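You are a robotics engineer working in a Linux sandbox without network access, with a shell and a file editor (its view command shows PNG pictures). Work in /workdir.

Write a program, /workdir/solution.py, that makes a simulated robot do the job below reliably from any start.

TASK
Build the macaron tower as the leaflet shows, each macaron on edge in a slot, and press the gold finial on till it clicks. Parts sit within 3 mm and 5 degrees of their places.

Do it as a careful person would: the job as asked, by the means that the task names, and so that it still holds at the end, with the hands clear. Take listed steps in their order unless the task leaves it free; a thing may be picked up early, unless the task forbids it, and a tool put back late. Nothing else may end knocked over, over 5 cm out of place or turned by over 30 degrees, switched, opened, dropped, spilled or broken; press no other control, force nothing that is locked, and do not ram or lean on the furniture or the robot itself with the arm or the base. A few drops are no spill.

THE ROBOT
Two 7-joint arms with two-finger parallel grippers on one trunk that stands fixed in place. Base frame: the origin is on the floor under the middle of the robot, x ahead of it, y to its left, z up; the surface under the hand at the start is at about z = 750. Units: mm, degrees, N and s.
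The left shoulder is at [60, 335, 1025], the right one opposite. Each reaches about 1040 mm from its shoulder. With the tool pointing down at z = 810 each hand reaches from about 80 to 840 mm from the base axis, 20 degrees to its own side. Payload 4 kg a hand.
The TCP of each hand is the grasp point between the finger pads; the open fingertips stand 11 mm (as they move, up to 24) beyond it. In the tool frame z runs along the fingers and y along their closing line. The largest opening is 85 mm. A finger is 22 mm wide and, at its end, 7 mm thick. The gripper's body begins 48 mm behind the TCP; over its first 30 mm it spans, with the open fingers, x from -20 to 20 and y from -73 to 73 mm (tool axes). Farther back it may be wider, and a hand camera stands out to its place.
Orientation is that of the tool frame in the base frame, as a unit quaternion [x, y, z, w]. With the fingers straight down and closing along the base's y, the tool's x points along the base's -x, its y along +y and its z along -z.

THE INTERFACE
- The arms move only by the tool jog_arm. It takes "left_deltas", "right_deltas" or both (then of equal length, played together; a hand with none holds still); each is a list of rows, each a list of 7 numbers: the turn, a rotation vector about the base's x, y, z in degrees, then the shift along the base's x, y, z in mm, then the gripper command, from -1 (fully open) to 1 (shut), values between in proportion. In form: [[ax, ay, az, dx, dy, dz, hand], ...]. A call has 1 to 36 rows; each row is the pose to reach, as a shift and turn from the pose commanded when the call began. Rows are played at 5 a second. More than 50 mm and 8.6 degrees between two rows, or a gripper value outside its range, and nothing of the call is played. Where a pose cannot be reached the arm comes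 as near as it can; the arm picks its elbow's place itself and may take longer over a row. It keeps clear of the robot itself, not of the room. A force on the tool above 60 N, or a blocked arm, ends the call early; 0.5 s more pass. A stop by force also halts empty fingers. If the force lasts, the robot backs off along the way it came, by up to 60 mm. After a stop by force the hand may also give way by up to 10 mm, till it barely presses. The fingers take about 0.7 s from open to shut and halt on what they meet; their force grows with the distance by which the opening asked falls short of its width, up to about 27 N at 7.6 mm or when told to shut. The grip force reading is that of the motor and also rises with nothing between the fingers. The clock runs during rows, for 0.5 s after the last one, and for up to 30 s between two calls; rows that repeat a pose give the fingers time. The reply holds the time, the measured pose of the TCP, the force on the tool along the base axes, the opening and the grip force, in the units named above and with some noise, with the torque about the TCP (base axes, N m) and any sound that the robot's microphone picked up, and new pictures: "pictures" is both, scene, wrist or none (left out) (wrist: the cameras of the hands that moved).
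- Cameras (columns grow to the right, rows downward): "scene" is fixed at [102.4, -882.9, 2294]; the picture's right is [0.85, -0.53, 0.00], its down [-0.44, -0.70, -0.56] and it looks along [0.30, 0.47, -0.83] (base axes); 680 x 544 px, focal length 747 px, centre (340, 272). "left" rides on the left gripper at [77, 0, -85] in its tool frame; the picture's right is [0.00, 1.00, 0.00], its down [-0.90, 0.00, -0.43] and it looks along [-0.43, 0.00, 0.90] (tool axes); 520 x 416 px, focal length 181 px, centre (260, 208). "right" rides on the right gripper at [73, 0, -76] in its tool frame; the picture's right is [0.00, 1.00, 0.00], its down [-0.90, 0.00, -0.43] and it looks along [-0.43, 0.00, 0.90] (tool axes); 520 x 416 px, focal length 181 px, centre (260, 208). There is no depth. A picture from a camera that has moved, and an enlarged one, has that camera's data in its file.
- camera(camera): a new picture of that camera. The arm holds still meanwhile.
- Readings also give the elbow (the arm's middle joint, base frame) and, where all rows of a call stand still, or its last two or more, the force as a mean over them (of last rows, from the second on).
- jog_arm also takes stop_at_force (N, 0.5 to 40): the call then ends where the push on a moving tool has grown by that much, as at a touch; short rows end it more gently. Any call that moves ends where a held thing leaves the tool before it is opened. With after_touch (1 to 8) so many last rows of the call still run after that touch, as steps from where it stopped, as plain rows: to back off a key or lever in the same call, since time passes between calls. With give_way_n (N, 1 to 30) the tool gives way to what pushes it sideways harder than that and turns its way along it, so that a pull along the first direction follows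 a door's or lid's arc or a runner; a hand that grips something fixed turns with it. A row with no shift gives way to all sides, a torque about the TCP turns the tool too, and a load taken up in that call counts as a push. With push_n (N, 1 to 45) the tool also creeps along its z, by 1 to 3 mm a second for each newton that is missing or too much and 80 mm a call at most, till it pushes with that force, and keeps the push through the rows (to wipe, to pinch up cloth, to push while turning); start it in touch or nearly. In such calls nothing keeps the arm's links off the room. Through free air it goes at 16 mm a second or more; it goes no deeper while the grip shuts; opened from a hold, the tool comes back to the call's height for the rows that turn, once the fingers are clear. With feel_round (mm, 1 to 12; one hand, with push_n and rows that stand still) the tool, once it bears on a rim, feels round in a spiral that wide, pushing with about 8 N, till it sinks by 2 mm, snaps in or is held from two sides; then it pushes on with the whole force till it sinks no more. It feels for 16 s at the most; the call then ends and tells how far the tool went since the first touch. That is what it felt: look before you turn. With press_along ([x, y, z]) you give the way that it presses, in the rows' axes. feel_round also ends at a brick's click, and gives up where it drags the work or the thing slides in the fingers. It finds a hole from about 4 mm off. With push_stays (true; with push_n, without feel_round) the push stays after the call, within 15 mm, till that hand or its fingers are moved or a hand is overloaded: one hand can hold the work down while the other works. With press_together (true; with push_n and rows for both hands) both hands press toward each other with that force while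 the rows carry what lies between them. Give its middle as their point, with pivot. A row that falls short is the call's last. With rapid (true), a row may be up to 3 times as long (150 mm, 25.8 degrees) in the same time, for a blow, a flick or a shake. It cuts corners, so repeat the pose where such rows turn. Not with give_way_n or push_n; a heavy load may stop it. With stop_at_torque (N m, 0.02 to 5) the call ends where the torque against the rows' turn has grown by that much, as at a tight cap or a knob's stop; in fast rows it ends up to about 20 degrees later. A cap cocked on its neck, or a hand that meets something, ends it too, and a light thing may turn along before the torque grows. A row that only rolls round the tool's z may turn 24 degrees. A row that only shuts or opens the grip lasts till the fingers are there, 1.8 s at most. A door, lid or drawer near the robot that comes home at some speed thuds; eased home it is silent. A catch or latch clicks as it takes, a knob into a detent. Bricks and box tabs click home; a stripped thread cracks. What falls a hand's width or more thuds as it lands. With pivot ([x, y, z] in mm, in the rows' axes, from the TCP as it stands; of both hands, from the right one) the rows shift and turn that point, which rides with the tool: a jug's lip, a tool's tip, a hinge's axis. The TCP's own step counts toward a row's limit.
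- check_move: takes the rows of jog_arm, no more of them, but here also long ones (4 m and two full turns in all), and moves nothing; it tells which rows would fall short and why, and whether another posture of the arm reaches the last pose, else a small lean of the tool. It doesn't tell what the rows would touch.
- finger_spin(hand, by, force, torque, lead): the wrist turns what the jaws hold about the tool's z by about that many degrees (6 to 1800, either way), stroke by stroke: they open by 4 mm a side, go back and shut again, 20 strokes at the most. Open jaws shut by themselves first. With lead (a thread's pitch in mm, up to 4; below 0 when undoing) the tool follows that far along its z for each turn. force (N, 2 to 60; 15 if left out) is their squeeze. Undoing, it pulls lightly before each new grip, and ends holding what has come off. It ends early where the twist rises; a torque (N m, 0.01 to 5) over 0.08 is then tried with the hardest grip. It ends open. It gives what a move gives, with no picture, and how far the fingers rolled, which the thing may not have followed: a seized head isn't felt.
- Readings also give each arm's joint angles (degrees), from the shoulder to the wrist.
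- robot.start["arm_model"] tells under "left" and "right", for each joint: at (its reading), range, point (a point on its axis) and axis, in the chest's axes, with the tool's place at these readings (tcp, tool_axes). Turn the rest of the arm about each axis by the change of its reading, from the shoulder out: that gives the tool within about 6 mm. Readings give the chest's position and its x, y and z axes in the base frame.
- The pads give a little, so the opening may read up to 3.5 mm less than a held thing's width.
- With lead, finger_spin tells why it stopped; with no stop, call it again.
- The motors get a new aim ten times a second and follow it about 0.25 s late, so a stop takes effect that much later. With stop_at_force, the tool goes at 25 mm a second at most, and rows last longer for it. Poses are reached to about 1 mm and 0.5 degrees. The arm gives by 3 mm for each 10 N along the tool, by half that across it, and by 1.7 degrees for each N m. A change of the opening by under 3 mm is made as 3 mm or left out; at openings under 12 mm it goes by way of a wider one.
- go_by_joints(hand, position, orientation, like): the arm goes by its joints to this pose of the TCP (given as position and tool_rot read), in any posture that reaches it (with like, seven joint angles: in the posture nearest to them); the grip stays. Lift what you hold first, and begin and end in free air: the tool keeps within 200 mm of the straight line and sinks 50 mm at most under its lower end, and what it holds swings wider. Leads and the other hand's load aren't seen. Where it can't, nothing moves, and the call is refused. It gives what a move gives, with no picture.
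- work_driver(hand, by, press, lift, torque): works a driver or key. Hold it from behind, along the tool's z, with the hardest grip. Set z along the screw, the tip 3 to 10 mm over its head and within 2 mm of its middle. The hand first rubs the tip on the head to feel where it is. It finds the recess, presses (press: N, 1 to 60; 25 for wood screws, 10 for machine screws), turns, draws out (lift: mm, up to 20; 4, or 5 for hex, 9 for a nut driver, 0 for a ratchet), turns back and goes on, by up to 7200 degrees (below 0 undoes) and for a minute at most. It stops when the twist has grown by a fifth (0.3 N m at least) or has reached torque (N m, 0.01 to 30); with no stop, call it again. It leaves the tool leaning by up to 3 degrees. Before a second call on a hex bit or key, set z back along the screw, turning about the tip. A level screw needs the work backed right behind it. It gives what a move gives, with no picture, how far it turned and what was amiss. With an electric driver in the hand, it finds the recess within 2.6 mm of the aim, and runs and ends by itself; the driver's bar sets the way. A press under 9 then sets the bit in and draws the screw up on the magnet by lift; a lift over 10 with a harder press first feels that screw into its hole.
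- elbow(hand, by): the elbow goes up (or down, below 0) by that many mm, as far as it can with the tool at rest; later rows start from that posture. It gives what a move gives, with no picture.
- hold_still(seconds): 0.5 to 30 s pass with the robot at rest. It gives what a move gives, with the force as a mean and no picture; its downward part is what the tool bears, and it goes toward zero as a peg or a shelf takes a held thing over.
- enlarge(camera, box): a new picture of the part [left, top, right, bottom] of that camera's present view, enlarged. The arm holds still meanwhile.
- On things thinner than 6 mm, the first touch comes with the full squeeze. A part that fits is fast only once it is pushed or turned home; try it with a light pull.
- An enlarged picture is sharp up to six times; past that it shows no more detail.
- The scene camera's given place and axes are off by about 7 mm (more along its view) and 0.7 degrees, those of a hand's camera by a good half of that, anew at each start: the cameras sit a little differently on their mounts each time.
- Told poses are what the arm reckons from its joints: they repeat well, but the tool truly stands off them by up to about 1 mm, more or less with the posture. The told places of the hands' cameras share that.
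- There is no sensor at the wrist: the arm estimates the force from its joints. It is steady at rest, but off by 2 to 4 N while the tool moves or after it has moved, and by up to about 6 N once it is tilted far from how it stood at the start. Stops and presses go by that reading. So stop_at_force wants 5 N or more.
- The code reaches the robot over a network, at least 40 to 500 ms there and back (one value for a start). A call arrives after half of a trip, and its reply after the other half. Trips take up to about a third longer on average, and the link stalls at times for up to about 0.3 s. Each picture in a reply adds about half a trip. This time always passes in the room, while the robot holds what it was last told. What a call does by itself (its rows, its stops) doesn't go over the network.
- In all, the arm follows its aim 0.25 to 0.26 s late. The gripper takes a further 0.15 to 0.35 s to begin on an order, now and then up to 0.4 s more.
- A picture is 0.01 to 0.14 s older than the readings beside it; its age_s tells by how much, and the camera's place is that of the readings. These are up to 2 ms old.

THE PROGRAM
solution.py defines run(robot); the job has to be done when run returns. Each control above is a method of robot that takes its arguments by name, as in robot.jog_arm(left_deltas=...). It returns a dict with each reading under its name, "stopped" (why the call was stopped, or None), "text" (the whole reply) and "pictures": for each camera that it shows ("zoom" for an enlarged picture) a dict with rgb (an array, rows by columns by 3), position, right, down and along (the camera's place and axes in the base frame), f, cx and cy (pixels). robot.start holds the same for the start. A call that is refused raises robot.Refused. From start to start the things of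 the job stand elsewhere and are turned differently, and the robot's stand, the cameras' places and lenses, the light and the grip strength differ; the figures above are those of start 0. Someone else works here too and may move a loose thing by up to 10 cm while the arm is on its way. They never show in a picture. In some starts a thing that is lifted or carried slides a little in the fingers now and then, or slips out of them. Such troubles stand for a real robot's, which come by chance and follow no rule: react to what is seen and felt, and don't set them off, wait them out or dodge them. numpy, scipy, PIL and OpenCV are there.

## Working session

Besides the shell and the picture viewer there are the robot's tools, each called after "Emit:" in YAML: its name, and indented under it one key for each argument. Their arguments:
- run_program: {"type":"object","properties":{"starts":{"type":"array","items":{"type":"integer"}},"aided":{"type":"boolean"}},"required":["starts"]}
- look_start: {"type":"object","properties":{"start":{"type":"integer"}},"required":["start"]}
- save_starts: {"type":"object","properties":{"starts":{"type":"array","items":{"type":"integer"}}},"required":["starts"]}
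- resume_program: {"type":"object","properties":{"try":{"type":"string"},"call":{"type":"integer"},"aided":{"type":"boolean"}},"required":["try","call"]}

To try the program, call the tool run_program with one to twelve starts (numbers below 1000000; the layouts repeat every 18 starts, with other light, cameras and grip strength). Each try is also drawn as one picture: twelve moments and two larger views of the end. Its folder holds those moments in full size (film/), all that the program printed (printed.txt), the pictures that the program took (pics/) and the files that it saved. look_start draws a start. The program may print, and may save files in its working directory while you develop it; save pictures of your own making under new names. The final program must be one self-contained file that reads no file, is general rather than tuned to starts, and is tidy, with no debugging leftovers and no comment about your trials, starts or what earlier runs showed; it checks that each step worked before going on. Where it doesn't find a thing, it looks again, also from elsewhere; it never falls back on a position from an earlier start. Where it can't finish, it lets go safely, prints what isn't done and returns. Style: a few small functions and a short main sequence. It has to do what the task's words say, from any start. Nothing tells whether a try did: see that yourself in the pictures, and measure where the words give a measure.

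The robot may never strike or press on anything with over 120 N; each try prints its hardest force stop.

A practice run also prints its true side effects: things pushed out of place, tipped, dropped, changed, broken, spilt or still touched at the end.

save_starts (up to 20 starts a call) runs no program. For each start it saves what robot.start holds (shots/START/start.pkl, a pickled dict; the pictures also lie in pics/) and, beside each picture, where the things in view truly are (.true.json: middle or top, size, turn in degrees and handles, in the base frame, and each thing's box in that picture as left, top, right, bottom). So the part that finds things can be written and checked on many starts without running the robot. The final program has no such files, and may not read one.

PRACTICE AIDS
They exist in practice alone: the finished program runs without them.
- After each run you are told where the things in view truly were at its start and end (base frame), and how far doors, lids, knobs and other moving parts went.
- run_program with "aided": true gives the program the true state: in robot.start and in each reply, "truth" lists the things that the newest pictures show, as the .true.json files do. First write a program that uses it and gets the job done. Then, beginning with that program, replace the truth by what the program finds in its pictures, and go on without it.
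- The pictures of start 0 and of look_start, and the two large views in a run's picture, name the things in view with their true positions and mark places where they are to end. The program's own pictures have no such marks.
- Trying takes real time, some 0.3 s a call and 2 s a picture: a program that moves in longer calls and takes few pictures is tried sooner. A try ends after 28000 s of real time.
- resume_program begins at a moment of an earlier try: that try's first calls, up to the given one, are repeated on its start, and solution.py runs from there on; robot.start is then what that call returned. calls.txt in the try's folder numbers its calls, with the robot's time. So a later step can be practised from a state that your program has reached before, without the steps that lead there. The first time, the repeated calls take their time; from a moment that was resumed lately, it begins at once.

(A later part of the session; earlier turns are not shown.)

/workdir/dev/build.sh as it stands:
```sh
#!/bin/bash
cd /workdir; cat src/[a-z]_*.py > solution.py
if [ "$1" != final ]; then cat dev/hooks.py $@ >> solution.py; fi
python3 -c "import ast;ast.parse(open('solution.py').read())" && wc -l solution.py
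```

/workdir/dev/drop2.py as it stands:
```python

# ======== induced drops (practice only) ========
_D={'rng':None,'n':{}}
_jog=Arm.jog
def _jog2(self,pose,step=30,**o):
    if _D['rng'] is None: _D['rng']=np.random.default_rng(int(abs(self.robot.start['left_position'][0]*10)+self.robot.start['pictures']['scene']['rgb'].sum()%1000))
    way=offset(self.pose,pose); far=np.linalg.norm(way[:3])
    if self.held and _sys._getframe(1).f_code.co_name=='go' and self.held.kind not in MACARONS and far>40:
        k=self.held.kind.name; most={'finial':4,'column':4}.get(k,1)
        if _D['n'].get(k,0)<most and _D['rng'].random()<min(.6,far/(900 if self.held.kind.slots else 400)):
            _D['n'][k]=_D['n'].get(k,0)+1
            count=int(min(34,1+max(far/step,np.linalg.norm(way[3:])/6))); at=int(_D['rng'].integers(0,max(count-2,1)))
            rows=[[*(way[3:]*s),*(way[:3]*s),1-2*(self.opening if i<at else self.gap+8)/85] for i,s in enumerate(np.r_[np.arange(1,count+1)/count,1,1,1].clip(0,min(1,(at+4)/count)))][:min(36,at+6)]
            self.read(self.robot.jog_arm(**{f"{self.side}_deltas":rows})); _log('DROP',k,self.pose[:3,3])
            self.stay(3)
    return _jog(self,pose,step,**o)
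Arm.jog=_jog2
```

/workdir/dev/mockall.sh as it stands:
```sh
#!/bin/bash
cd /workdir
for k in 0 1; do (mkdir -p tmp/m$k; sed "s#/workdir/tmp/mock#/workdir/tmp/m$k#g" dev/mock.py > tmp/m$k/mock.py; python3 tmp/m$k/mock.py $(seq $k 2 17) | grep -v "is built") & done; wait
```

```bash
cd /workdir; timeout 280 dev/mockall.sh; (timeout 290 python3 tmp/anywhere.py 3 60 > tmp/k1.txt 2>&1 & timeout 290 python3 tmp/anywhere.py 4 60 > tmp/k2.txt 2>&1; wait); cat tmp/k[12].txt | cut -d' ' -f1-2 | sort | uniq -c; grep -hv ^ok tmp/k[12].txt; dev/build.sh dev/drop2.py
```

```text
1 calls 671 picks 18 troubles 0 
3 calls 687 picks 19 troubles 0 
5 calls 668 picks 18 troubles 0 
7 calls 691 picks 19 troubles 0 
9 calls 666 picks 18 troubles 0 
11 calls 677 picks 18 troubles 0 
13 calls 714 picks 20 troubles 0 
15 calls 670 picks 18 troubles 0 
17 calls 695 picks 19 troubles 0 
0 calls 689 picks 19 troubles 0 
2 calls 688 picks 19 troubles 0 
4 calls 691 picks 19 troubles 0 
6 calls 672 picks 18 troubles 0 
8 calls 692 picks 19 troubles 0 
10 calls 690 picks 19 troubles 0 
12 calls 671 picks 18 troubles 0 
14 calls 689 picks 19 troubles 0 
16 calls 666 picks 18 troubles 0 
      2  
     48 ok column
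     72 ok finial
      2 solution.py:1275: RuntimeWarning:
solution.py:1275: RuntimeWarning: invalid value encountered in arccos
  s=f"{kind.name} {p} tilt {np.degrees(np.arccos(min(1,ax[2]))):.1f} az {np.degrees(np.arctan2(ax[1],ax[0])):.0f}"+(f" yaw {np.degrees(np.arctan2(pose[1,0],pose[0,0])):.1f}" if kind.slots else '')
solution.py:1275: RuntimeWarning: invalid value encountered in arccos
  s=f"{kind.name} {p} tilt {np.degrees(np.arccos(min(1,ax[2]))):.1f} az {np.degrees(np.arctan2(ax[1],ax[0])):.0f}"+(f" yaw {np.degrees(np.arctan2(pose[1,0],pose[0,0])):.1f}" if kind.slots else '')
1369 solution.py
```

Emit:
run_program:
  starts: [2,5,7,9,12,14,8,16,0,17,10,11]
  aided: true

```text
start 2: the program ran to its end; ended at 1149 s after 917 calls; force stops 0; side effects: none; picture: runs/068_start2/film.png
truly, at the start (base frame, mm): tower base middle [690.0, 49.0, 773.0], turned -176.0 degrees; tower column middle [523.0, 388.0, 776.0], turned 75.0 degrees; large tier middle [833.0, 389.0, 768.0], turned 18.0 degrees; tower column middle [402.0, -264.0, 776.0], turned -7.0 degrees; small tier middle [854.0, -261.0, 768.0], turned 154.0 degrees; purple macaron middle [553.0, 318.0, 780.0], turned 0.0 degrees; purple macaron middle [557.0, -190.0, 780.0], turned -33.0 degrees; purple macaron middle [627.0, 202.0, 780.0], turned 0.0 degrees; purple macaron middle [650.0, -181.0, 780.0], turned -33.0 degrees; purple macaron middle [553.0, 202.0, 780.0], turned 0.0 degrees; teal macaron middle [619.0, -229.0, 780.0], turned -33.0 degrees; teal macaron middle [553.0, 260.0, 780.0], turned 0.0 degrees; teal macaron middle [627.0, 318.0, 780.0], turned 0.0 degrees; teal macaron middle [525.0, -238.0, 780.0], turned -33.0 degrees; white macaron middle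 [588.0, -141.0, 780.0], turned -33.0 degrees; white macaron middle [627.0, 260.0, 780.0], turned 0.0 degrees
truly, at the end (base frame, mm): tower base middle [690.0, 49.0, 773.0], turned -176.0 degrees; large tier middle [690.0, 48.0, 842.0], turned -14.0 degrees; small tier middle [691.0, 48.0, 906.0], turned 136.0 degrees; purple macaron middle [686.0, 118.0, 784.0], turned -86.0 degrees; purple macaron middle [622.0, 66.0, 784.0], turned -15.0 degrees; teal macaron middle [703.0, 102.0, 848.0], turned 76.0 degrees; teal macaron middle [639.0, 61.0, 848.0], turned -14.0 degrees; white macaron middle [652.0, 57.0, 912.0], turned -13.0 degrees; white macaron middle [702.0, 12.0, 912.0], turned -74.0 degrees; white macaron middle [718.0, 77.0, 912.0], turned 47.0 degrees; tower finial middle [691.0, 48.0, 941.0], turned -175.0 degrees; macaron rack middle [590.0, 260.0, 763.0], turned -90.0 degrees; macaron rack middle [588.0, -210.0, 763.0], turned -123.0 degrees
The tower is built.

start 5: the program ran to its end; ended at 3719 s after 3409 calls; force stops 0; side effects: none; picture: runs/068_start5/film.png
truly, at the start (base frame, mm): tower base middle [649.0, 0.0, 773.0], turned -86.0 degrees; tower column middle [478.0, 115.0, 776.0], turned 92.0 degrees; large tier middle [807.0, 357.0, 768.0], turned 156.0 degrees; tower column middle [727.0, -179.0, 776.0], turned -166.0 degrees; small tier middle [774.0, -359.0, 768.0], turned 1.0 degrees; purple macaron middle [569.0, 290.0, 780.0], turned -10.0 degrees; purple macaron middle [464.0, -243.0, 780.0], turned 18.0 degrees; purple macaron middle [621.0, 163.0, 780.0], turned -10.0 degrees; purple macaron middle [516.0, -165.0, 780.0], turned 18.0 degrees; purple macaron middle [548.0, 176.0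, 780.0], turned -10.0 degrees; teal macaron middle [534.0, -221.0, 780.0], turned 18.0 degrees; teal macaron middle [558.0, 233.0, 780.0], turned -10.0 degrees; teal macaron middle [642.0, 277.0, 780.0], turned -10.0 degrees; teal macaron middle [481.0, -298.0, 780.0], turned 18.0 degrees; white macaron middle [446.0, -188.0, 780.0], turned 18.0 degrees; white macaron middle [631.0, 220.0, 780.0], turned -10.0 degrees
truly, at the end (base frame, mm): tower base middle [649.0, 0.0, 773.0], turned -86.0 degrees; large tier middle [650.0, 1.0, 842.0], turned 95.0 degrees; tower column middle [449.0, -8.0, 776.0], turned 103.0 degrees; small tier middle [774.0, -359.0, 768.0], turned 1.0 degrees; purple macaron middle [623.0, 64.0, 784.0], turned -68.0 degrees; purple macaron middle [580.0, -5.0, 784.0], turned 4.0 degrees; purple macaron middle [632.0, -66.0, 784.0], turned 76.0 degrees; teal macaron middle [703.0, 5.0, 848.0], turned 5.0 degrees; teal macaron middle [597.0, -4.0, 848.0], turned 5.0 degrees; teal macaron middle [645.0, 53.0, 848.0], turned -85.0 degrees; teal macaron middle [655.0, -52.0, 848.0], turned 95.0 degrees; white macaron middle [446.0, -188.0, 780.0], turned 18.0 degrees; white macaron middle [631.0, 220.0, 780.0], turned -10.0 degrees; white macaron middle [552.0, -276.0, 780.0], turned 18.0 degrees; tower finial middle [626.0, -380.0, 765.0], turned -86.0 degrees; macaron rack middle [499.0, -232.0, 763.0], turned -72.0 degrees
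Stopped: the column does not go in. Not done: set

start 7: the program ran to its end; ended at 1558 s after 1132 calls; force stops 0; side effects: tw finial is still touched; picture: runs/068_start7/film.png
truly, at the start (base frame, mm): tower base middle [612.0, -49.0, 773.0], turned -89.0 degrees; tower column middle [528.0, 335.0, 776.0], turned -113.0 degrees; large tier middle [801.0, 275.0, 768.0], turned -24.0 degrees; tower column middle [698.0, -550.0, 776.0], turned 13.0 degrees; small tier middle [828.0, -391.0, 768.0], turned -135.0 degrees; purple macaron middle [532.0, 230.0, 780.0], turned -10.0 degrees; purple macaron middle [452.0, -297.0, 780.0], turned 34.0 degrees; purple macaron middle [584.0, 103.0, 780.0], turned -10.0 degrees; purple macaron middle [480.0, -208.0, 780.0], turned 34.0 degrees; purple macaron middle [512.0, 116.0, 780.0], turned -10.0 degrees; teal macaron middle [513.0, -256.0, 780.0], turned 34.0 degrees; teal macaron middle [522.0, 173.0, 780.0], turned -10.0 degrees; teal macaron middle [605.0, 217.0, 780.0], turned -10.0 degrees; teal macaron middle [484.0, -345.0, 780.0], turned 34.0 degrees; white macaron middle [419.0, -249.0, 780.0], turned 34.0 degrees; white macaron middle [595.0, 160.0, 780.0], turned -10.0 degrees
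truly, at the end (base frame, mm): tower base middle [612.0, -49.0, 773.0], turned -89.0 degrees; tower column middle [613.0, -50.0, 874.0], turned 172.0 degrees; large tier middle [613.0, -49.0, 842.0], turned -89.0 degrees; tower column middle [613.0, -49.0, 810.0], turned 76.0 degrees; small tier middle [613.0, -49.0, 906.0], turned -89.0 degrees; purple macaron middle [542.0, -49.0, 784.0], turned 1.0 degrees; purple macaron middle [667.0, -8.0, 784.0], turned 37.0 degrees; purple macaron middle [668.0, -88.0, 784.0], turned -35.0 degrees; purple macaron middle [593.0, -115.0, 784.0], turned 73.0 degrees; purple macaron middle [589.0, 17.0, 784.0], turned -71.0 degrees; teal macaron middle [668.0, -48.0, 848.0], turned 1.0 degrees; teal macaron middle [560.0, -51.0, 848.0], turned 1.0 degrees; teal macaron middle [611.0, 3.0, 848.0], turned -88.0 degrees; teal macaron middle [615.0, -105.0, 848.0], turned 92.0 degrees; white macaron middle [633.0, -16.0, 912.0], turned 61.0 degrees; white macaron middle [633.0, -83.0, 912.0], turned -59.0 degrees
Stopped: stopped in row 2 (left hand): the arm was
The hands are not clear: stopped in row 2 (left ha

start 9: the program ran to its end; ended at 1179 s after 925 calls; force stops 0; side effects: none; picture: runs/068_start9/film.png
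truly, at the start (base frame, mm): tower base middle [595.0, -15.0, 773.0], turned 88.0 degrees; tower column middle [687.0, 387.0, 776.0], turned -25.0 degrees; large tier middle [865.0, 342.0, 768.0], turned -82.0 degrees; tower column middle [489.0, -381.0, 776.0], turned 93.0 degrees; small tier middle [769.0, -319.0, 768.0], turned 5.0 degrees; purple macaron middle [572.0, 286.0, 780.0], turned 4.0 degrees; purple macaron middle [527.0, -257.0, 780.0], turned -5.0 degrees; purple macaron middle [653.0, 175.0, 780.0], turned 4.0 degrees; purple macaron middle [606.0, -207.0, 780.0], turned -5.0 degrees; purple macaron middle [579.0, 170.0, 780.0], turned 4.0 degrees; teal macaron middle [601.0, -264.0, 780.0], turned -5.0 degrees; teal macaron middle [576.0, 228.0, 780.0], turned 4.0 degrees; teal macaron middle [646.0, 291.0, 780.0], turned 4.0 degrees; teal macaron middle [522.0, -315.0, 780.0], turned -5.0 degrees; white macaron middle [533.0, -200.0, 780.0], turned -5.0 degrees; white macaron middle [649.0, 233.0, 780.0], turned 4.0 degrees
truly, at the end (base frame, mm): tower base middle [595.0, -15.0, 773.0], turned 88.0 degrees; tower column middle [561.0, 113.0, 763.0], turned 10.0 degrees; large tier middle [865.0, 342.0, 768.0], turned -82.0 degrees; tower column middle [561.0, -21.0, 777.0], turned 33.0 degrees; small tier middle [769.0, -319.0, 768.0], turned 5.0 degrees; purple macaron middle [621.0, 52.0, 784.0], turned -111.0 degrees; purple macaron middle [535.0, -54.0, 784.0], turned 34.0 degrees; purple macaron middle [664.0, -18.0, 784.0], turned -2.0 degrees; purple macaron middle [614.0, -84.0, 784.0], turned 106.0 degrees; purple macaron middle [541.0, 28.0, 784.0], turned -38.0 degrees; teal macaron middle [601.0, -265.0, 780.0], turned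 -5.0 degrees; teal macaron middle [576.0, 228.0, 780.0], turned 4.0 degrees; teal macaron middle [646.0, 291.0, 780.0], turned 4.0 degrees; teal macaron middle [521.0, -315.0, 780.0], turned -6.0 degrees; white macaron middle [533.0, -200.0, 780.0], turned -5.0 degrees; white macaron middle [649.0, 233.0, 780.0], turned 4.0 degrees
Stopped: the column is out of reach. Not done: set

start 12: the program ran to its end; ended at 1219 s after 1023 calls; force stops 0; side effects: none; picture: runs/068_start12/film.png
truly, at the start (base frame, mm): tower base middle [662.0, -8.0, 773.0], turned 102.0 degrees; tower column middle [707.0, 394.0, 776.0], turned -32.0 degrees; large tier middle [858.0, 271.0, 768.0], turned -84.0 degrees; tower column middle [599.0, -386.0, 776.0], turned 95.0 degrees; small tier middle [853.0, -297.0, 768.0], turned -86.0 degrees; purple macaron middle [627.0, 272.0, 780.0], turned 2.0 degrees; purple macaron middle [612.0, -234.0, 780.0], turned -1.0 degrees; purple macaron middle [706.0, 160.0, 780.0], turned 2.0 degrees; purple macaron middle [687.0, -177.0, 780.0], turned -1.0 degrees; purple macaron middle [632.0, 156.0, 780.0], turned 2.0 degrees; teal macaron middle [686.0, -235.0, 780.0], turned -1.0 degrees; teal macaron middle [630.0, 214.0, 780.0], turned 2.0 degrees; teal macaron middle [701.0, 275.0, 780.0], turned 2.0 degrees; teal macaron middle [612.0, -292.0, 780.0], turned -1.0 degrees; white macaron middle [613.0, -176.0, 780.0], turned -1.0 degrees; white macaron middle [703.0, 218.0, 780.0], turned 2.0 degrees
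truly, at the end (base frame, mm): tower base middle [662.0, -8.0, 773.0], turned 102.0 degrees; large tier middle [662.0, -7.0, 842.0], turned -113.0 degrees; small tier middle [663.0, -7.0, 906.0], turned -113.0 degrees; purple macaron middle [669.0, 61.0, 784.0], turned -96.0 degrees; purple macaron middle [616.0, -60.0, 784.0], turned 47.0 degrees; purple macaron middle [598.0, 20.0, 784.0], turned -23.0 degrees; purple macaron middle [729.0, 8.0, 784.0], turned 12.0 degrees; purple macaron middle [697.0, -67.0, 784.0], turned -60.0 degrees; teal macaron middle [642.0, -56.0, 848.0], turned 67.0 degrees; teal macaron middle [711.0, -27.0, 848.0], turned -23.0 degrees; teal macaron middle [613.0, 13.0, 848.0], turned -23.0 degrees; teal macaron middle [682.0, 43.0, 848.0], turned 67.0 degrees; white macaron middle [668.0, -48.0, 912.0], turned 97.0 degrees; white macaron middle [627.0, 8.0, 912.0], turned -23.0 degrees; white macaron middle [693.0, 16.0, 912.0], turned 37.0 degrees; tower finial middle [663.0, -7.0, 941.0], turned 56.0 degrees
The tower is built.

start 14: the program ran to its end; ended at 1647 s after 1348 calls; force stops 0; side effects: none; picture: runs/068_start14/film.png
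truly, at the start (base frame, mm): tower base middle [689.0, 98.0, 773.0], turned -92.0 degrees; tower column middle [466.0, 397.0, 776.0], turned -176.0 degrees; large tier middle [795.0, 369.0, 768.0], turned -93.0 degrees; tower column middle [809.0, -108.0, 776.0], turned 68.0 degrees; small tier middle [859.0, -227.0, 768.0], turned 166.0 degrees; purple macaron middle [550.0, 361.0, 780.0], turned 0.0 degrees; purple macaron middle [545.0, -119.0, 780.0], turned -33.0 degrees; purple macaron middle [623.0, 244.0, 780.0], turned 0.0 degrees; purple macaron middle [639.0, -111.0, 780.0], turned -33.0 degrees; purple macaron middle [549.0, 245.0, 780.0], turned 0.0 degrees; teal macaron middle [607.0, -159.0, 780.0], turned -33.0 degrees; teal macaron middle [549.0, 303.0, 780.0], turned 0.0 degrees; teal macaron middle [624.0, 360.0, 780.0], turned 0.0 degrees; teal macaron middle [513.0, -167.0, 780.0], turned -33.0 degrees; white macaron middle [577.0, -70.0, 780.0], turned -33.0 degrees; white macaron middle [623.0, 302.0, 780.0], turned 0.0 degrees
truly, at the end (base frame, mm): tower base middle [689.0, 98.0, 773.0], turned -92.0 degrees; large tier middle [689.0, 98.0, 842.0], turned -92.0 degrees; small tier middle [690.0, 99.0, 906.0], turned 148.0 degrees; purple macaron middle [619.0, 100.0, 784.0], turned -1.0 degrees; purple macaron middle [669.0, 164.0, 784.0], turned -74.0 degrees; purple macaron middle [665.0, 31.0, 784.0], turned 70.0 degrees; teal macaron middle [692.0, 151.0, 848.0], turned -93.0 degrees; teal macaron middle [634.0, 101.0, 848.0], turned -2.0 degrees; white macaron middle [649.0, 99.0, 912.0], turned -2.0 degrees; white macaron middle [709.0, 65.0, 912.0], turned -62.0 degrees; white macaron middle [711.0, 133.0, 912.0], turned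 58.0 degrees; tower finial middle [690.0, 99.0, 941.0], turned -115.0 degrees; macaron rack middle [586.0, 302.0, 763.0], turned -90.0 degrees; macaron rack middle [576.0, -139.0, 763.0], turned -123.0 degrees
The tower is built.

start 8: the program ran to its end; ended at 1544 s after 1213 calls; force stops 0; side effects: none; picture: runs/068_start8/film.png
truly, at the start (base frame, mm): tower base middle [701.0, 37.0, 773.0], turned 82.0 degrees; tower column middle [410.0, 263.0, 776.0], turned -82.0 degrees; large tier middle [586.0, 476.0, 768.0], turned 12.0 degrees; tower column middle [592.0, -204.0, 776.0], turned -41.0 degrees; small tier middle [884.0, -275.0, 768.0], turned 98.0 degrees; purple macaron middle [536.0, 310.0, 780.0], turned 13.0 degrees; purple macaron middle [453.0, -69.0, 780.0], turned 9.0 degrees; purple macaron middle [635.0, 214.0, 780.0], turned 13.0 degrees; purple macaron middle [517.0, 0.0, 780.0], turned 9.0 degrees; purple macaron middle [563.0, 197.0, 780.0], turned 13.0 degrees; teal macaron middle [526.0, -58.0, 780.0], turned 9.0 degrees; teal macaron middle [550.0, 254.0, 780.0], turned 13.0 degrees; teal macaron middle [608.0, 327.0, 780.0], turned 13.0 degrees; teal macaron middle [462.0, -127.0, 780.0], turned 9.0 degrees; white macaron middle [444.0, -12.0, 780.0], turned 9.0 degrees; white macaron middle [622.0, 271.0, 780.0], turned 13.0 degrees
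truly, at the end (base frame, mm): tower base middle [701.0, 37.0, 773.0], turned 82.0 degrees; large tier middle [701.0, 36.0, 842.0], turned -62.0 degrees; small tier middle [702.0, 37.0, 906.0], turned 177.0 degrees; purple macaron middle [652.0, 86.0, 784.0], turned -44.0 degrees; purple macaron middle [732.0, 99.0, 784.0], turned 63.0 degrees; purple macaron middle [640.0, 5.0, 784.0], turned 27.0 degrees; teal macaron middle [749.0, 61.0, 848.0], turned 28.0 degrees; teal macaron middle [677.0, 83.0, 848.0], turned -62.0 degrees; teal macaron middle [655.0, 11.0, 848.0], turned 28.0 degrees; white macaron middle [704.0, 77.0, 912.0], turned -92.0 degrees; white macaron middle [734.0, 16.0, 912.0], turned -33.0 degrees; white macaron middle [667.0, 19.0, 912.0], turned 27.0 degrees; tower finial middle [702.0, 37.0, 941.0], turned -82.0 degrees; macaron rack middle [586.0, 262.0, 763.0], turned -77.0 degrees
The tower is built.

start 16: the program ran to its end; ended at 936 s after 801 calls; force stops 0; side effects: none; picture: runs/068_start16/film.png
truly, at the start (base frame, mm): tower base middle [634.0, 98.0, 773.0], turned -179.0 degrees; tower column middle [549.0, 517.0, 776.0], turned -121.0 degrees; large tier middle [796.0, 486.0, 768.0], turned 113.0 degrees; tower column middle [554.0, -343.0, 776.0], turned -42.0 degrees; small tier middle [787.0, -286.0, 768.0], turned -176.0 degrees; purple macaron middle [504.0, 390.0, 780.0], turned 2.0 degrees; purple macaron middle [577.0, -154.0, 780.0], turned -12.0 degrees; purple macaron middle [583.0, 277.0, 780.0], turned 2.0 degrees; purple macaron middle [661.0, -113.0, 780.0], turned -12.0 degrees; purple macaron middle [509.0, 274.0, 780.0], turned 2.0 degrees; teal macaron middle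 [649.0, -169.0, 780.0], turned -12.0 degrees; teal macaron middle [507.0, 332.0, 780.0], turned 2.0 degrees; teal macaron middle [578.0, 393.0, 780.0], turned 2.0 degrees; teal macaron middle [565.0, -211.0, 780.0], turned -12.0 degrees; white macaron middle [588.0, -98.0, 780.0], turned -12.0 degrees; white macaron middle [581.0, 335.0, 780.0], turned 2.0 degrees
truly, at the end (base frame, mm): tower base middle [634.0, 98.0, 773.0], turned -179.0 degrees; large tier middle [634.0, 99.0, 842.0], turned 73.0 degrees; small tier middle [635.0, 99.0, 906.0], turned -108.0 degrees; purple macaron middle [633.0, 169.0, 784.0], turned -90.0 degrees; purple macaron middle [594.0, 41.0, 784.0], turned 55.0 degrees; purple macaron middle [569.0, 119.0, 784.0], turned -17.0 degrees; purple macaron middle [701.0, 122.0, 784.0], turned 19.0 degrees; teal macaron middle [650.0, 150.0, 848.0], turned 72.0 degrees; teal macaron middle [584.0, 115.0, 848.0], turned -17.0 degrees; teal macaron middle [618.0, 46.0, 848.0], turned 73.0 degrees; white macaron middle [644.0, 59.0, 912.0], turned -78.0 degrees; white macaron middle [599.0, 113.0, 912.0], turned -18.0 degrees; white macaron middle [664.0, 125.0, 912.0], turned 42.0 degrees; tower finial middle [635.0, 99.0, 941.0], turned 92.0 degrees; macaron rack middle [544.0, 335.0, 763.0], turned -88.0 degrees
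The tower is built.

start 0: the program ran to its end; ended at 1674 s after 1077 calls; force stops 0; side effects: none; picture: runs/068_start0/film.png
truly, at the start (base frame, mm): tower base middle [640.0, -13.0, 773.0], turned -80.0 degrees; tower column middle [435.0, 233.0, 776.0], turned -134.0 degrees; large tier middle [768.0, 252.0, 768.0], turned -90.0 degrees; tower column middle [521.0, -397.0, 776.0], turned -154.0 degrees; small tier middle [753.0, -338.0, 768.0], turned -76.0 degrees; purple macaron middle [559.0, 274.0, 780.0], turned 3.0 degrees; purple macaron middle [483.0, -258.0, 780.0], turned 11.0 degrees; purple macaron middle [639.0, 162.0, 780.0], turned 3.0 degrees; purple macaron middle [545.0, -187.0, 780.0], turned 11.0 degrees; purple macaron middle [565.0, 158.0, 780.0], turned 3.0 degrees; teal macaron middle [556.0, -244.0, 780.0], turned 11.0 degrees; teal macaron middle [562.0, 216.0, 780.0], turned 3.0 degrees; teal macaron middle [633.0, 278.0, 780.0], turned 3.0 degrees; teal macaron middle [494.0, -315.0, 780.0], turned 11.0 degrees; white macaron middle [473.0, -201.0, 780.0], turned 11.0 degrees; white macaron middle [636.0, 220.0, 780.0], turned 3.0 degrees
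truly, at the end (base frame, mm): tower base middle [640.0, -13.0, 773.0], turned -80.0 degrees; large tier middle [640.0, -13.0, 842.0], turned -81.0 degrees; small tier middle [641.0, -13.0, 906.0], turned -78.0 degrees; purple macaron middle [702.0, -43.0, 784.0], turned -27.0 degrees; purple macaron middle [688.0, 35.0, 784.0], turned 46.0 degrees; purple macaron middle [607.0, 49.0, 784.0], turned -62.0 degrees; purple macaron middle [629.0, -82.0, 784.0], turned 81.0 degrees; purple macaron middle [571.0, -24.0, 784.0], turned 9.0 degrees; teal macaron middle [650.0, -67.0, 848.0], turned 99.0 degrees; teal macaron middle [632.0, 41.0, 848.0], turned -81.0 degrees; teal macaron middle [586.0, -23.0, 848.0], turned 9.0 degrees; teal macaron middle [694.0, -5.0, 848.0], turned 9.0 degrees; white macaron middle [603.0, -21.0, 912.0], turned 12.0 degrees; white macaron middle [666.0, -42.0, 912.0], turned -48.0 degrees; white macaron middle [654.0, 26.0, 912.0], turned 72.0 degrees; tower finial middle [641.0, -13.0, 941.0], turned -31.0 degrees
The tower is built.

start 17: the program ran to its end; ended at 1902 s after 1285 calls; force stops 0; side effects: none; picture: runs/068_start17/film.png
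truly, at the start (base frame, mm): tower base middle [620.0, -69.0, 773.0], turned -97.0 degrees; tower column middle [611.0, 333.0, 776.0], turned -94.0 degrees; large tier middle [747.0, 226.0, 768.0], turned -92.0 degrees; tower column middle [515.0, -443.0, 776.0], turned 3.0 degrees; small tier middle [777.0, -396.0, 768.0], turned -124.0 degrees; purple macaron middle [470.0, 195.0, 780.0], turned 28.0 degrees; purple macaron middle [487.0, -299.0, 780.0], turned -1.0 degrees; purple macaron middle [590.0, 127.0, 780.0], turned 28.0 degrees; purple macaron middle [561.0, -242.0, 780.0], turned -1.0 degrees; purple macaron middle [524.0, 93.0, 780.0], turned 28.0 degrees; teal macaron middle [561.0, -300.0, 780.0], turned -1.0 degrees; teal macaron middle [497.0, 144.0, 780.0], turned 28.0 degrees; teal macaron middle [535.0, 230.0, 780.0], turned 28.0 degrees; teal macaron middle [486.0, -357.0, 780.0], turned -1.0 degrees; white macaron middle [487.0, -241.0, 780.0], turned -1.0 degrees; white macaron middle [562.0, 179.0, 780.0], turned 28.0 degrees
truly, at the end (base frame, mm): tower base middle [620.0, -69.0, 773.0], turned -97.0 degrees; large tier middle [620.0, -70.0, 842.0], turned -97.0 degrees; small tier middle [620.0, -70.0, 906.0], turned -95.0 degrees; purple macaron middle [551.0, -61.0, 784.0], turned -7.0 degrees; purple macaron middle [591.0, -132.0, 784.0], turned 65.0 degrees; purple macaron middle [607.0, -2.0, 784.0], turned -79.0 degrees; purple macaron middle [682.0, -35.0, 784.0], turned 29.0 degrees; teal macaron middle [568.0, -63.0, 848.0], turned -7.0 degrees; teal macaron middle [627.0, -17.0, 848.0], turned -97.0 degrees; teal macaron middle [614.0, -124.0, 848.0], turned 83.0 degrees; white macaron middle [580.0, -65.0, 912.0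], turned -5.0 degrees; white macaron middle [637.0, -106.0, 912.0], turned -66.0 degrees; white macaron middle [642.0, -38.0, 912.0], turned 55.0 degrees; tower finial middle [620.0, -70.0, 941.0], turned -43.0 degrees; macaron rack middle [524.0, -301.0, 763.0], turned -91.0 degrees; macaron rack middle [530.0, 161.0, 763.0], turned -62.0 degrees
The tower is built.

start 10: the program ran to its end; ended at 1813 s after 1582 calls; force stops 0; side effects: none; picture: runs/068_start10/film.png
truly, at the start (base frame, mm): tower base middle [722.0, 45.0, 773.0], turned -94.0 degrees; tower column middle [639.0, 414.0, 776.0], turned 11.0 degrees; large tier middle [834.0, 386.0, 768.0], turned -86.0 degrees; tower column middle [592.0, -365.0, 776.0], turned -100.0 degrees; small tier middle [850.0, -330.0, 768.0], turned -143.0 degrees; purple macaron middle [554.0, 308.0, 780.0], turned 15.0 degrees; purple macaron middle [554.0, -213.0, 780.0], turned -3.0 degrees; purple macaron middle [655.0, 215.0, 780.0], turned 15.0 degrees; purple macaron middle [630.0, -159.0, 780.0], turned -3.0 degrees; purple macaron middle [584.0, 196.0, 780.0], turned 15.0 degrees; teal macaron middle [628.0, -217.0, 780.0], turned -3.0 degrees; teal macaron middle [569.0, 252.0, 780.0], turned 15.0 degrees; teal macaron middle [625.0, 327.0, 780.0], turned 15.0 degrees; teal macaron middle [551.0, -271.0, 780.0], turned -3.0 degrees; white macaron middle [556.0, -155.0, 780.0], turned -3.0 degrees; white macaron middle [640.0, 271.0, 780.0], turned 15.0 degrees
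truly, at the end (base frame, mm): tower base middle [722.0, 45.0, 773.0], turned -94.0 degrees; tower column middle [723.0, 45.0, 874.0], turned -152.0 degrees; large tier middle [723.0, 45.0, 842.0], turned -92.0 degrees; small tier middle [723.0, 45.0, 906.0], turned -93.0 degrees; purple macaron middle [654.0, 50.0, 784.0], turned -4.0 degrees; purple macaron middle [696.0, -21.0, 784.0], turned 68.0 degrees; purple macaron middle [705.0, 112.0, 784.0], turned -76.0 degrees; purple macaron middle [782.0, 83.0, 784.0], turned 33.0 degrees; purple macaron middle [775.0, 2.0, 784.0], turned -40.0 degrees; teal macaron middle [720.0, -9.0, 848.0], turned 88.0 degrees; teal macaron middle [778.0, 43.0, 848.0], turned -2.0 degrees; teal macaron middle [724.0, 98.0, 848.0], turned -92.0 degrees; teal macaron middle [667.0, 47.0, 848.0], turned -3.0 degrees; white macaron middle [740.0, 10.0, 912.0], turned -63.0 degrees; white macaron middle [681.0, 47.0, 912.0], turned -3.0 degrees; white macaron middle [743.0, 78.0, 912.0], turned 58.0 degrees
The tower is built.

start 11: the program ran to its end; ended at 1757 s after 1461 calls; force stops 0; side effects: none; picture: runs/068_start11/film.png
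truly, at the start (base frame, mm): tower base middle [696.0, 36.0, 773.0], turned -92.0 degrees; tower column middle [815.0, 423.0, 776.0], turned -82.0 degrees; large tier middle [857.0, 292.0, 768.0], turned -89.0 degrees; tower column middle [666.0, -437.0, 776.0], turned 85.0 degrees; small tier middle [867.0, -319.0, 768.0], turned 2.0 degrees; purple macaron middle [644.0, 343.0, 780.0], turned -10.0 degrees; purple macaron middle [653.0, -180.0, 780.0], turned 0.0 degrees; purple macaron middle [697.0, 216.0, 780.0], turned -10.0 degrees; purple macaron middle [727.0, -122.0, 780.0], turned 0.0 degrees; purple macaron middle [624.0, 229.0, 780.0], turned -10.0 degrees; teal macaron middle [727.0, -180.0, 780.0], turned 0.0 degrees; teal macaron middle [634.0, 286.0, 780.0], turned -10.0 degrees; teal macaron middle [717.0, 331.0, 780.0], turned -10.0 degrees; teal macaron middle [653.0, -238.0, 780.0], turned 0.0 degrees; white macaron middle [653.0, -122.0, 780.0], turned 0.0 degrees; white macaron middle [707.0, 273.0, 780.0], turned -10.0 degrees
truly, at the end (base frame, mm): tower base middle [657.0, 73.0, 773.0], turned -93.0 degrees; large tier middle [658.0, 73.0, 842.0], turned -93.0 degrees; small tier middle [659.0, 73.0, 906.0], turned 28.0 degrees; purple macaron middle [717.0, 111.0, 784.0], turned 33.0 degrees; purple macaron middle [588.0, 76.0, 784.0], turned -3.0 degrees; purple macaron middle [639.0, 141.0, 784.0], turned -75.0 degrees; purple macaron middle [633.0, 8.0, 784.0], turned 69.0 degrees; purple macaron middle [710.0, 29.0, 784.0], turned -39.0 degrees; teal macaron middle [655.0, 18.0, 848.0], turned 87.0 degrees; teal macaron middle [661.0, 125.0, 848.0], turned -93.0 degrees; teal macaron middle [605.0, 76.0, 848.0], turned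 -3.0 degrees; white macaron middle [678.0, 106.0, 912.0], turned 58.0 degrees; white macaron middle [677.0, 38.0, 912.0], turned -62.0 degrees; white macaron middle [620.0, 75.0, 912.0], turned -2.0 degrees; tower finial middle [659.0, 73.0, 941.0], turned 109.0 degrees
The tower is built.
```

```bash
cd /workdir; grep -c DROP runs/068_*/log.txt | tr '\n' ' '; for s in 2 12 14 8 16 0 17 10 11; do echo; echo -n "$s: "; grep TROUBLE runs/068_start$s/log.txt | grep -v slipped | cut -c1-70 | tr '\n' ';'; done; for s in 5 7 9; do echo; echo "== $s"; grep -E 'DROP|TROUBLE|SEE2' runs/068_start$s/log.txt | cut -c1-170 | head -20; done
```

```text
runs/068_start0/log.txt:3 runs/068_start10/log.txt:6 runs/068_start11/log.txt:7 runs/068_start12/log.txt:3 runs/068_start14/log.txt:6 runs/068_start16/log.txt:0 runs/068_start17/log.txt:5 runs/068_start2/log.txt:1 runs/068_start5/log.txt:4 runs/068_start7/log.txt:4 runs/068_start8/log.txt:6 runs/068_start9/log.txt:2 
2: 467s #375 TROUBLE the fingers missed the large tier;
12: 
14: 793s #715 TROUBLE the column is out of reach;858s #771 TROUBLE the column is out of reach;
8: 
16: 
0: 
17: 1454s #1036 TROUBLE the finial is not where it was;
10: 1176s #1061 TROUBLE the fingers missed the small tier;1447s #1317 TROUBLE the white macaron is not where it was;
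11: 55s #34 TROUBLE the base is no longer where it was;
== 5
402s #347 DROP column [602.  -31.7 909.6]
408s #354 TROUBLE the column slipped out of the fingers
466s #426 SEE2 0.95 82 column [675.1 -76.8 777. ] tilt 90.0 az -16 | err [1.1 1.2 0. ] tyaw -105.0 ttilt 91
479s #437 SEE2 0.86 52 column [477.2 115.3 776.5] tilt 0.0 az -79 | err [-0.8  0.3  0.5] tyaw 92.0 ttilt 0
538s #475 DROP column [532.8  49.6 881.8]
545s #482 TROUBLE the column slipped out of the fingers
603s #555 SEE2 0.96 74 column [477.5  78.7 763. ] tilt 90.0 az -169 | err [-0.5 -0.3  0. ] tyaw 101.0 ttilt 90
617s #566 SEE2 0.98 80 column [402.1 -93.7 763. ] tilt 90.0 az 60 | err [1.1 1.3 0. ] tyaw -30.0 ttilt 90
644s #582 DROP column [450.4 -88.  889.2]
650s #589 TROUBLE the column slipped out of the fingers
704s #660 SEE2 0.96 74 column [477.6  78.6 763. ] tilt 90.0 az -169 | err [-0.4 -0.4 -0. ] tyaw 101.0 ttilt 90
718s #671 SEE2 0.98 80 column [ 397.2 -167.6  763. ] tilt 90.0 az 57 | err [1.2 1.4 0. ] tyaw -33.0 ttilt 90
1072s #952 DROP column [552.8  35.6 922.4]
1079s #959 TROUBLE the column slipped out of the fingers
1128s #1013 SEE2 0.40 57 finial [432.7 -65.9 779. ] tilt 0.0 az -34
1128s #1013 SEE2 0.76 53 column [432.9 -67.7 790.9] tilt 0.6 az 134 | err [ 0.9  0.3 14.9] tyaw -57.0 ttilt 180
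1516s #1361 TROUBLE the column does not go in
1562s #1411 SEE2 0.40 56 finial [448.9  -3.1 779. ] tilt 0.0 az -40
1562s #1411 SEE2 0.74 53 column [449.1  -4.7 790.8] tilt 0.9 az 137 | err [ 1.1  1.3 14.8] tyaw -51.0 ttilt 180
1950s #1765 TROUBLE the column does not go in

== 7
756s #594 DROP column [545.6 189.1 907.5]
762s #601 TROUBLE the column slipped out of the fingers
832s #659 SEE2 0.55 82 column [552.1 185.8 773. ] tilt 90.0 az -56 | err [-1.9  0.8 -4. ] tyaw 63.0 ttilt 113
832s #659 SEE2 0.96 74 column [553.7 186.2 778.1] tilt 112.2 az -62 | err [-0.3  1.2  1.1] tyaw 63.0 ttilt 113
1216s #932 DROP finial [452.9   2.7 965.4]
1223s #939 TROUBLE the finial slipped out of the fingers
1279s #970 SEE2 0.96 88 finial [449.8   3.  764.6] tilt 86.0 az 62
1350s #1008 DROP finial [451.3  -6.6 949.2]
1357s #1015 TROUBLE the finial slipped out of the fingers
1405s #1044 SEE2 0.98 85 finial [427.5  -8.9 764.6] tilt 86.0 az -172
1434s #1059 DROP finial [448.4 -11.  822.6]
1440s #1066 TROUBLE the finial slipped out of the fingers
1497s #1096 SEE2 0.97 86 finial [456.7 -13.1 764.6] tilt 86.0 az -175
1532s #1113 TROUBLE stopped in row 21 (left hand): the arm was blocked (upper arm on something outside); the commanded pose is now the measured one
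1533s #1114 TROUBLE stopped in row 2 (left hand): the arm was blocked (upper arm on something outside); the commanded pose is now the measured one
1536s #1116 TROUBLE stopped in row 2 (left hand): the arm was blocked (upper arm on something outside); the commanded pose is now the measured one
1538s #1118 TROUBLE stopped in row 2 (left hand): the arm was blocked (upper arm on something outside); the commanded pose is now the measured one
1538s #1118 TROUBLE stopped in row 2 (left hand): the arm was blocked (upper arm on something outside); the commanded pose is now the measured one
1541s #1120 TROUBLE stopped in row 2 (left hand): the arm was blocked (upper arm on something outside); the commanded pose is now the measured one
1544s #1122 TROUBLE stopped in row 2 (left hand): the arm was blocked (upper arm on something outside); the commanded pose is now the measured one

== 9
486s #350 DROP column [554.6  27.  909.2]
493s #357 TROUBLE the column slipped out of the fingers
574s #438 SEE2 1.00 75 column [560.6 112.4 763. ] tilt 90.0 az 100 | err [-0.4 -0.6  0. ] tyaw 10.0 ttilt 90
588s #449 SEE2 0.87 53 column [ 489.6 -381.4  776.5] tilt 0.0 az 135 | err [ 0.6 -0.4  0.5] tyaw 93.0 ttilt 0
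614s #464 DROP column [576.9   0.7 918.8]
621s #471 TROUBLE the column slipped out of the fingers
703s #549 SEE2 1.00 73 column [561.7 -21.6 777.3] tilt 90.0 az 123 | err [ 0.7 -0.6  0.3] tyaw 33.0 ttilt 90
719s #560 SEE2 1.00 75 column [560.7 112.4 763. ] tilt 90.0 az 100 | err [-0.3 -0.6  0. ] tyaw 10.0 ttilt 90
719s #560 TROUBLE the column is out of reach
814s #641 SEE2 1.00 75 column [560.7 112.4 763. ] tilt 90.0 az 100 | err [-0.3 -0.6  0. ] tyaw 10.0 ttilt 90
830s #652 SEE2 0.99 73 column [561.5 -21.6 777.2] tilt 90.0 az 123 | err [ 0.5 -0.6  0.2] tyaw 33.0 ttilt 90
830s #652 TROUBLE the column is out of reach
924s #732 SEE2 0.98 75 column [560.6 112.4 763. ] tilt 90.0 az 100 | err [-0.4 -0.6  0. ] tyaw 10.0 ttilt 90
940s #743 SEE2 0.99 73 column [561.5 -21.6 777.2] tilt 90.0 az 123 | err [ 0.5 -0.6  0.2] tyaw 33.0 ttilt 90
940s #743 TROUBLE the column is out of reach
1034s #822 SEE2 0.99 75 column [560.7 112.4 763. ] tilt 90.0 az 100 | err [-0.3 -0.6  0. ] tyaw 10.0 ttilt 90
1050s #833 SEE2 0.99 73 column [561.5 -21.7 777.2] tilt 90.0 az 123 | err [ 0.5 -0.7  0.2] tyaw 33.0 ttilt 90
1050s #833 TROUBLE the column is out of reach
1144s #912 SEE2 1.00 76 column [560.7 112.3 763. ] tilt 90.0 az 100 | err [-0.3 -0.7  0. ] tyaw 10.0 ttilt 90
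1159s #923 SEE2 0.99 73 column [561.4 -21.7 777.4] tilt 90.0 az 123 | err [ 0.4 -0.7  0.4] tyaw 33.0 ttilt 90
```

```bash
cd /workdir; awk -F'#' '$2+0>1095 && $2+0<1121' runs/068_start7/log.txt | cut -c1-230; grep -E 'DROP|TROUBLE|SEE2|CHOOSE col' runs/068_start14/log.txt | cut -c1-170 | head -16
```

```text
1497s #1096 SEE2 0.97 86 finial [456.7 -13.1 764.6] tilt 86.0 az -175
1497s #1096 CHOOSE finial left cost 2.85 seat False mid 51 at [443.3 -14.3 765.5] lean 31 camz 0.52 head 5 width 31 depth 8.6 cpu 0.2
1500s #1097     jog r [ 395.5   75.7 1047. ] F [0.4, 1.1, -0.4] gap 21.6 0.0 q [ 50  30   0  65   0  84 -50] elb -168    
1504s #1098     go_ r [ 369.8 -370.7 1080. ] F [-1.1, 0.0, -0.9] gap 21.6 0.0 q [ -3   0   4 100   0  80   8] elb -336    
1510s #1099     go_ l [ 407.4  -17.7 1047.6] F [-0.4, 2.1, -3.9] gap 22.3 0.0 q [ 60  16  -2  96  34  60 -83] elb 231    
1512s #1100     jog l [407.  -17.7 844.4] F [0.2, 1.2, -3.2] gap 22.3 0.1 q [  69   34    9  113   51   31 -111] elb 110    
1514s #1101     jog l [407.1 -17.5 844.3] F [0.3, 1.2, -3.2] gap 45.4 0.1 q [  69   34    9  113   51   31 -111] elb 110    
1514s #1103 SEE 0.98 87 finial [454.4 -12.1 764.6] tilt 86.0 az -175
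1515s #1104     jog l [434.2 -14.  818.9] F [0.5, 1.7, -3.1] gap 45.4 0.1 q [  66   38   11  112   54   26 -112] elb 92    
1517s #1105     jog l [432.8 -13.7 794.7] F [0.5, 1.1, -1.6] gap 45.4 0.0 q [  69   42   14  113   56   22 -116] elb 70 9   
1520s #1106     jog l [434.1 -14.2 778.1] F [1.8, 2.6, -2.4] gap 45.4 0.0 q [  70   44   17  113   58   19 -119] elb 55 8   
1520s #1106 LOWER short -0.1 off [ 0.7 -0.2 -0.1 -0.1  0.1 -0.2] cpu 0.0
1522s #1107     jog l [434.  -14.1 778.3] F [0.9, 2.2, -2.9] gap 31.7 33.5 q [  70   44   17  113   58   19 -119] elb 55    
1524s #1108     jog l [433.5 -14.4 823.7] F [0.5, 1.5, -4.4] gap 31.7 33.9 q [  67   38   11  112   53   26 -111] elb 96    
1524s #1110 FIT check_grip 0.90 79 d [-0.1 -0.1 -0.5 -0.2  1.2  0.3] finial [453.6 -12.4 810.6] tilt 87.2 az -175
1524s #1110 PLAN_DELIVERY lean 55 camz -0.82 head 90 cpu 0.0
1524s #1110 PLAN_CARRY finial from 824 [433.5 -14.4] in [15.1  0. ] low 860 860 stops 3 turn 115 safe 1047 cpu 0.0
1526s #1111     jog l [448.9 -14.1 823.6] F [-0.5, 0.0, -4.6] gap 31.7 33.3 q [  65   38   11  111   53   26 -109] elb 96    
1527s #1112     jog l [448.6 -15.2 860. ] F [1.1, -0.4, -4.5] gap 31.7 33.3 q [  62   34    7  108   48   32 -102] elb 125    
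1532s #1113     jog l [448.4   6.5 859.5] F [2.4, 1.4, -5.9] gap 31.7 33.8 q [-25  59 -57 115 -24  14 -73] elb 488  stopped in row 21 (left hand): the arm was blocked (upper arm on something outside); the commanded pose is now the
1532s #1113 TROUBLE stopped in row 21 (left hand): the arm was blocked (upper arm on something outside); the commanded pose is now the measured one
1532s #1113 PRINT Trying again: stopped in row 21 (left hand): the arm was blocked (upper arm on something outside); the commanded pose is now the measured one.
1532s #1113 PLAN_DELIVERY lean 55 camz -0.82 head 90 cpu 0.0
1532s #1113 PLAN_CARRY finial from 860 [448.4   6.5] in [0.2 0. ] low 860 860 stops 3 turn 4 safe 1047 cpu 0.0
1533s #1114     jog l [444.7   0.5 863.4] F [1.9, 0.9, -6.1] gap 31.7 33.2 q [-25  60 -58 115 -24  13 -73] elb 488  stopped in row 2 (left hand): the arm was blocked (upper arm on something outside); the commanded pose is now the 
1533s #1114 TROUBLE stopped in row 2 (left hand): the arm was blocked (upper arm on something outside); the commanded pose is now the measured one
1533s #1114 PRINT Trying again: stopped in row 2 (left hand): the arm was blocked (upper arm on something outside); the commanded pose is now the measured one.
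1533s #1114 PLAN_DELIVERY lean 55 camz -0.82 head 90 cpu 0.0
1533s #1114 PLAN_CARRY finial from 863 [444.7   0.5] in [3.9 0. ] low 863 860 stops 3 turn 4 safe 1047 cpu 0.0
1535s #1115     jog l [449.3   1.7 863.1] F [1.6, 0.3, -5.3] gap 31.7 32.7 q [-25  60 -58 114 -24  14 -73] elb 488   {'the left upper arm leant on something, up to 15 N': '', 'hardest press of base, trunk or arm so far': '57 N', '
1536s #1116     jog l [444.6  -2.9 865.8] F [2.1, 1.6, -5.9] gap 31.7 33.2 q [-25  60 -58 115 -24  14 -73] elb 488  stopped in row 2 (left hand): the arm was blocked (upper arm on something outside); the commanded pose is now the 
1536s #1116 TROUBLE stopped in row 2 (left hand): the arm was blocked (upper arm on something outside); the commanded pose is now the measured one
1536s #1116 PRINT Trying again: stopped in row 2 (left hand): the arm was blocked (upper arm on something outside); the commanded pose is now the measured one.
1536s #1116 PLAN_DELIVERY lean 55 camz -0.82 head 90 cpu 0.0
1536s #1116 PLAN_CARRY finial from 866 [444.6  -2.9] in [4. 0.] low 866 860 stops 3 turn 3 safe 1047 cpu 0.0
1537s #1117     jog l [449.9  -1.9 865.6] F [1.3, 1.5, -6.3] gap 31.7 33.0 q [-25  60 -58 114 -24  14 -73] elb 488   {'the left upper arm leant on something, up to 21 N': '', 'hardest press of base, trunk or arm so far': '64 N', '
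1538s #1118     jog l [441.4  -5.4 866.6] F [0.6, 1.2, -5.3] gap 31.7 33.0 q [-25  60 -59 115 -25  13 -72] elb 489  stopped in row 2 (left hand): the arm was blocked (upper arm on something outside); the commanded pose is now the 
1538s #1118 TROUBLE stopped in row 2 (left hand): the arm was blocked (upper arm on something outside); the commanded pose is now the measured one
1538s #1118 PRINT Trying again: stopped in row 2 (left hand): the arm was blocked (upper arm on something outside); the commanded pose is now the measured one.
1538s #1118 TROUBLE stopped in row 2 (left hand): the arm was blocked (upper arm on something outside); the commanded pose is now the measured one
1538s #1118 PRINT Stopped: stopped in row 2 (left hand): the arm was blocked (upper arm on something outside); the commanded pose is now the measured one. Not done: set the finial, press the finial home.
1538s #1118 PLAN_DELIVERY lean 55 camz -0.82 head 90 cpu 0.0
1538s #1118 PLAN_CARRY finial from 867 [441.4  -5.4] in [7.2 0. ] low 867 860 stops 3 turn 3 safe 1047 cpu 0.0
1539s #1119     jog l [450.1  -3.  866.1] F [0.6, 2.2, -5.2] gap 31.7 33.4 q [-25  60 -58 114 -25  14 -72] elb 489   {'the left upper arm leant on something, up to 26 N': '', 'hardest press of base, trunk or arm so far': '66 N', '
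1541s #1120     jog l [440.1 -18.5 865. ] F [2.0, 1.2, -6.6] gap 31.7 33.6 q [-23  61 -59 115 -26  11 -72] elb 478  stopped in row 2 (left hand): the arm was blocked (upper arm on something outside); the commanded pose is now the 
1541s #1120 TROUBLE stopped in row 2 (left hand): the arm was blocked (upper arm on something outside); the commanded pose is now the measured one
1541s #1120 PRINT Trying again: stopped in row 2 (left hand): the arm was blocked (upper arm on something outside); the commanded pose is now the measured one.
1541s #1120 PLAN_DELIVERY lean 55 camz -0.82 head 90 cpu 0.0
1541s #1120 PLAN_CARRY finial from 865 [440.1 -18.5] in [8.5 0. ] low 865 860 stops 3 turn 3 safe 1047 cpu 0.0
382s #340 CHOOSE column left cost 0.29 seat True mid 39 at [465.9 397.1 776. ] lean 15 camz -0.26 head 8 width 26 depth 10.0 cpu 0.2
630s #563 CHOOSE column right cost 1.06 seat True mid 37 at [ 809.3 -107.7  776. ] lean 35 camz -0.57 head -115 width 26 depth 10.0 cpu 0.1
656s #577 DROP column [696.1  28.6 960.8]
662s #584 TROUBLE the column slipped out of the fingers
714s #639 SEE2 0.97 48 column [ 871.4 -115.8  763. ] tilt 90.0 az 145 | err [-0.6  0.2  0. ] tyaw 55.0 ttilt 90
714s #639 CHOOSE column right cost 2.58 seat True mid 40 at [ 872.2 -116.2  763. ] lean 50 camz 0.77 head -35 width 26 depth 5.6 cpu 0.1
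737s #653 DROP column [ 860.6 -108.5  935.7]
743s #660 TROUBLE the column slipped out of the fingers
793s #715 SEE2 0.00 0 column [ 965.  -220.6  776.5] tilt 0.0 az 0 | err [-11.   -2.6  13.5] tyaw -126.0 ttilt 90
793s #715 SEE2 0.00 0 column [ 965.  -220.6  776.5] tilt 0.0 az 0 | err [-11.   -2.6  13.5] tyaw -126.0 ttilt 90
793s #715 TROUBLE the column is out of reach
858s #771 SEE2 0.00 0 column [ 965.6 -220.9  776.5] tilt 0.0 az 0 | err [-10.4  -2.9  13.5] tyaw -126.0 ttilt 90
858s #771 SEE2 0.00 0 column [ 965.6 -220.9  776.5] tilt 0.0 az 0 | err [-10.4  -2.9  13.5] tyaw -126.0 ttilt 90
858s #771 TROUBLE the column is out of reach
924s #826 SEE2 0.00 0 column [ 965.  -220.8  776.5] tilt 0.0 az 0 | err [-11.   -2.8  13.5] tyaw -126.0 ttilt 90
924s #826 SEE2 0.00 0 column [ 965.  -220.8  776.5] tilt 0.0 az 0 | err [-11.   -2.8  13.5] tyaw -126.0 ttilt 90
```

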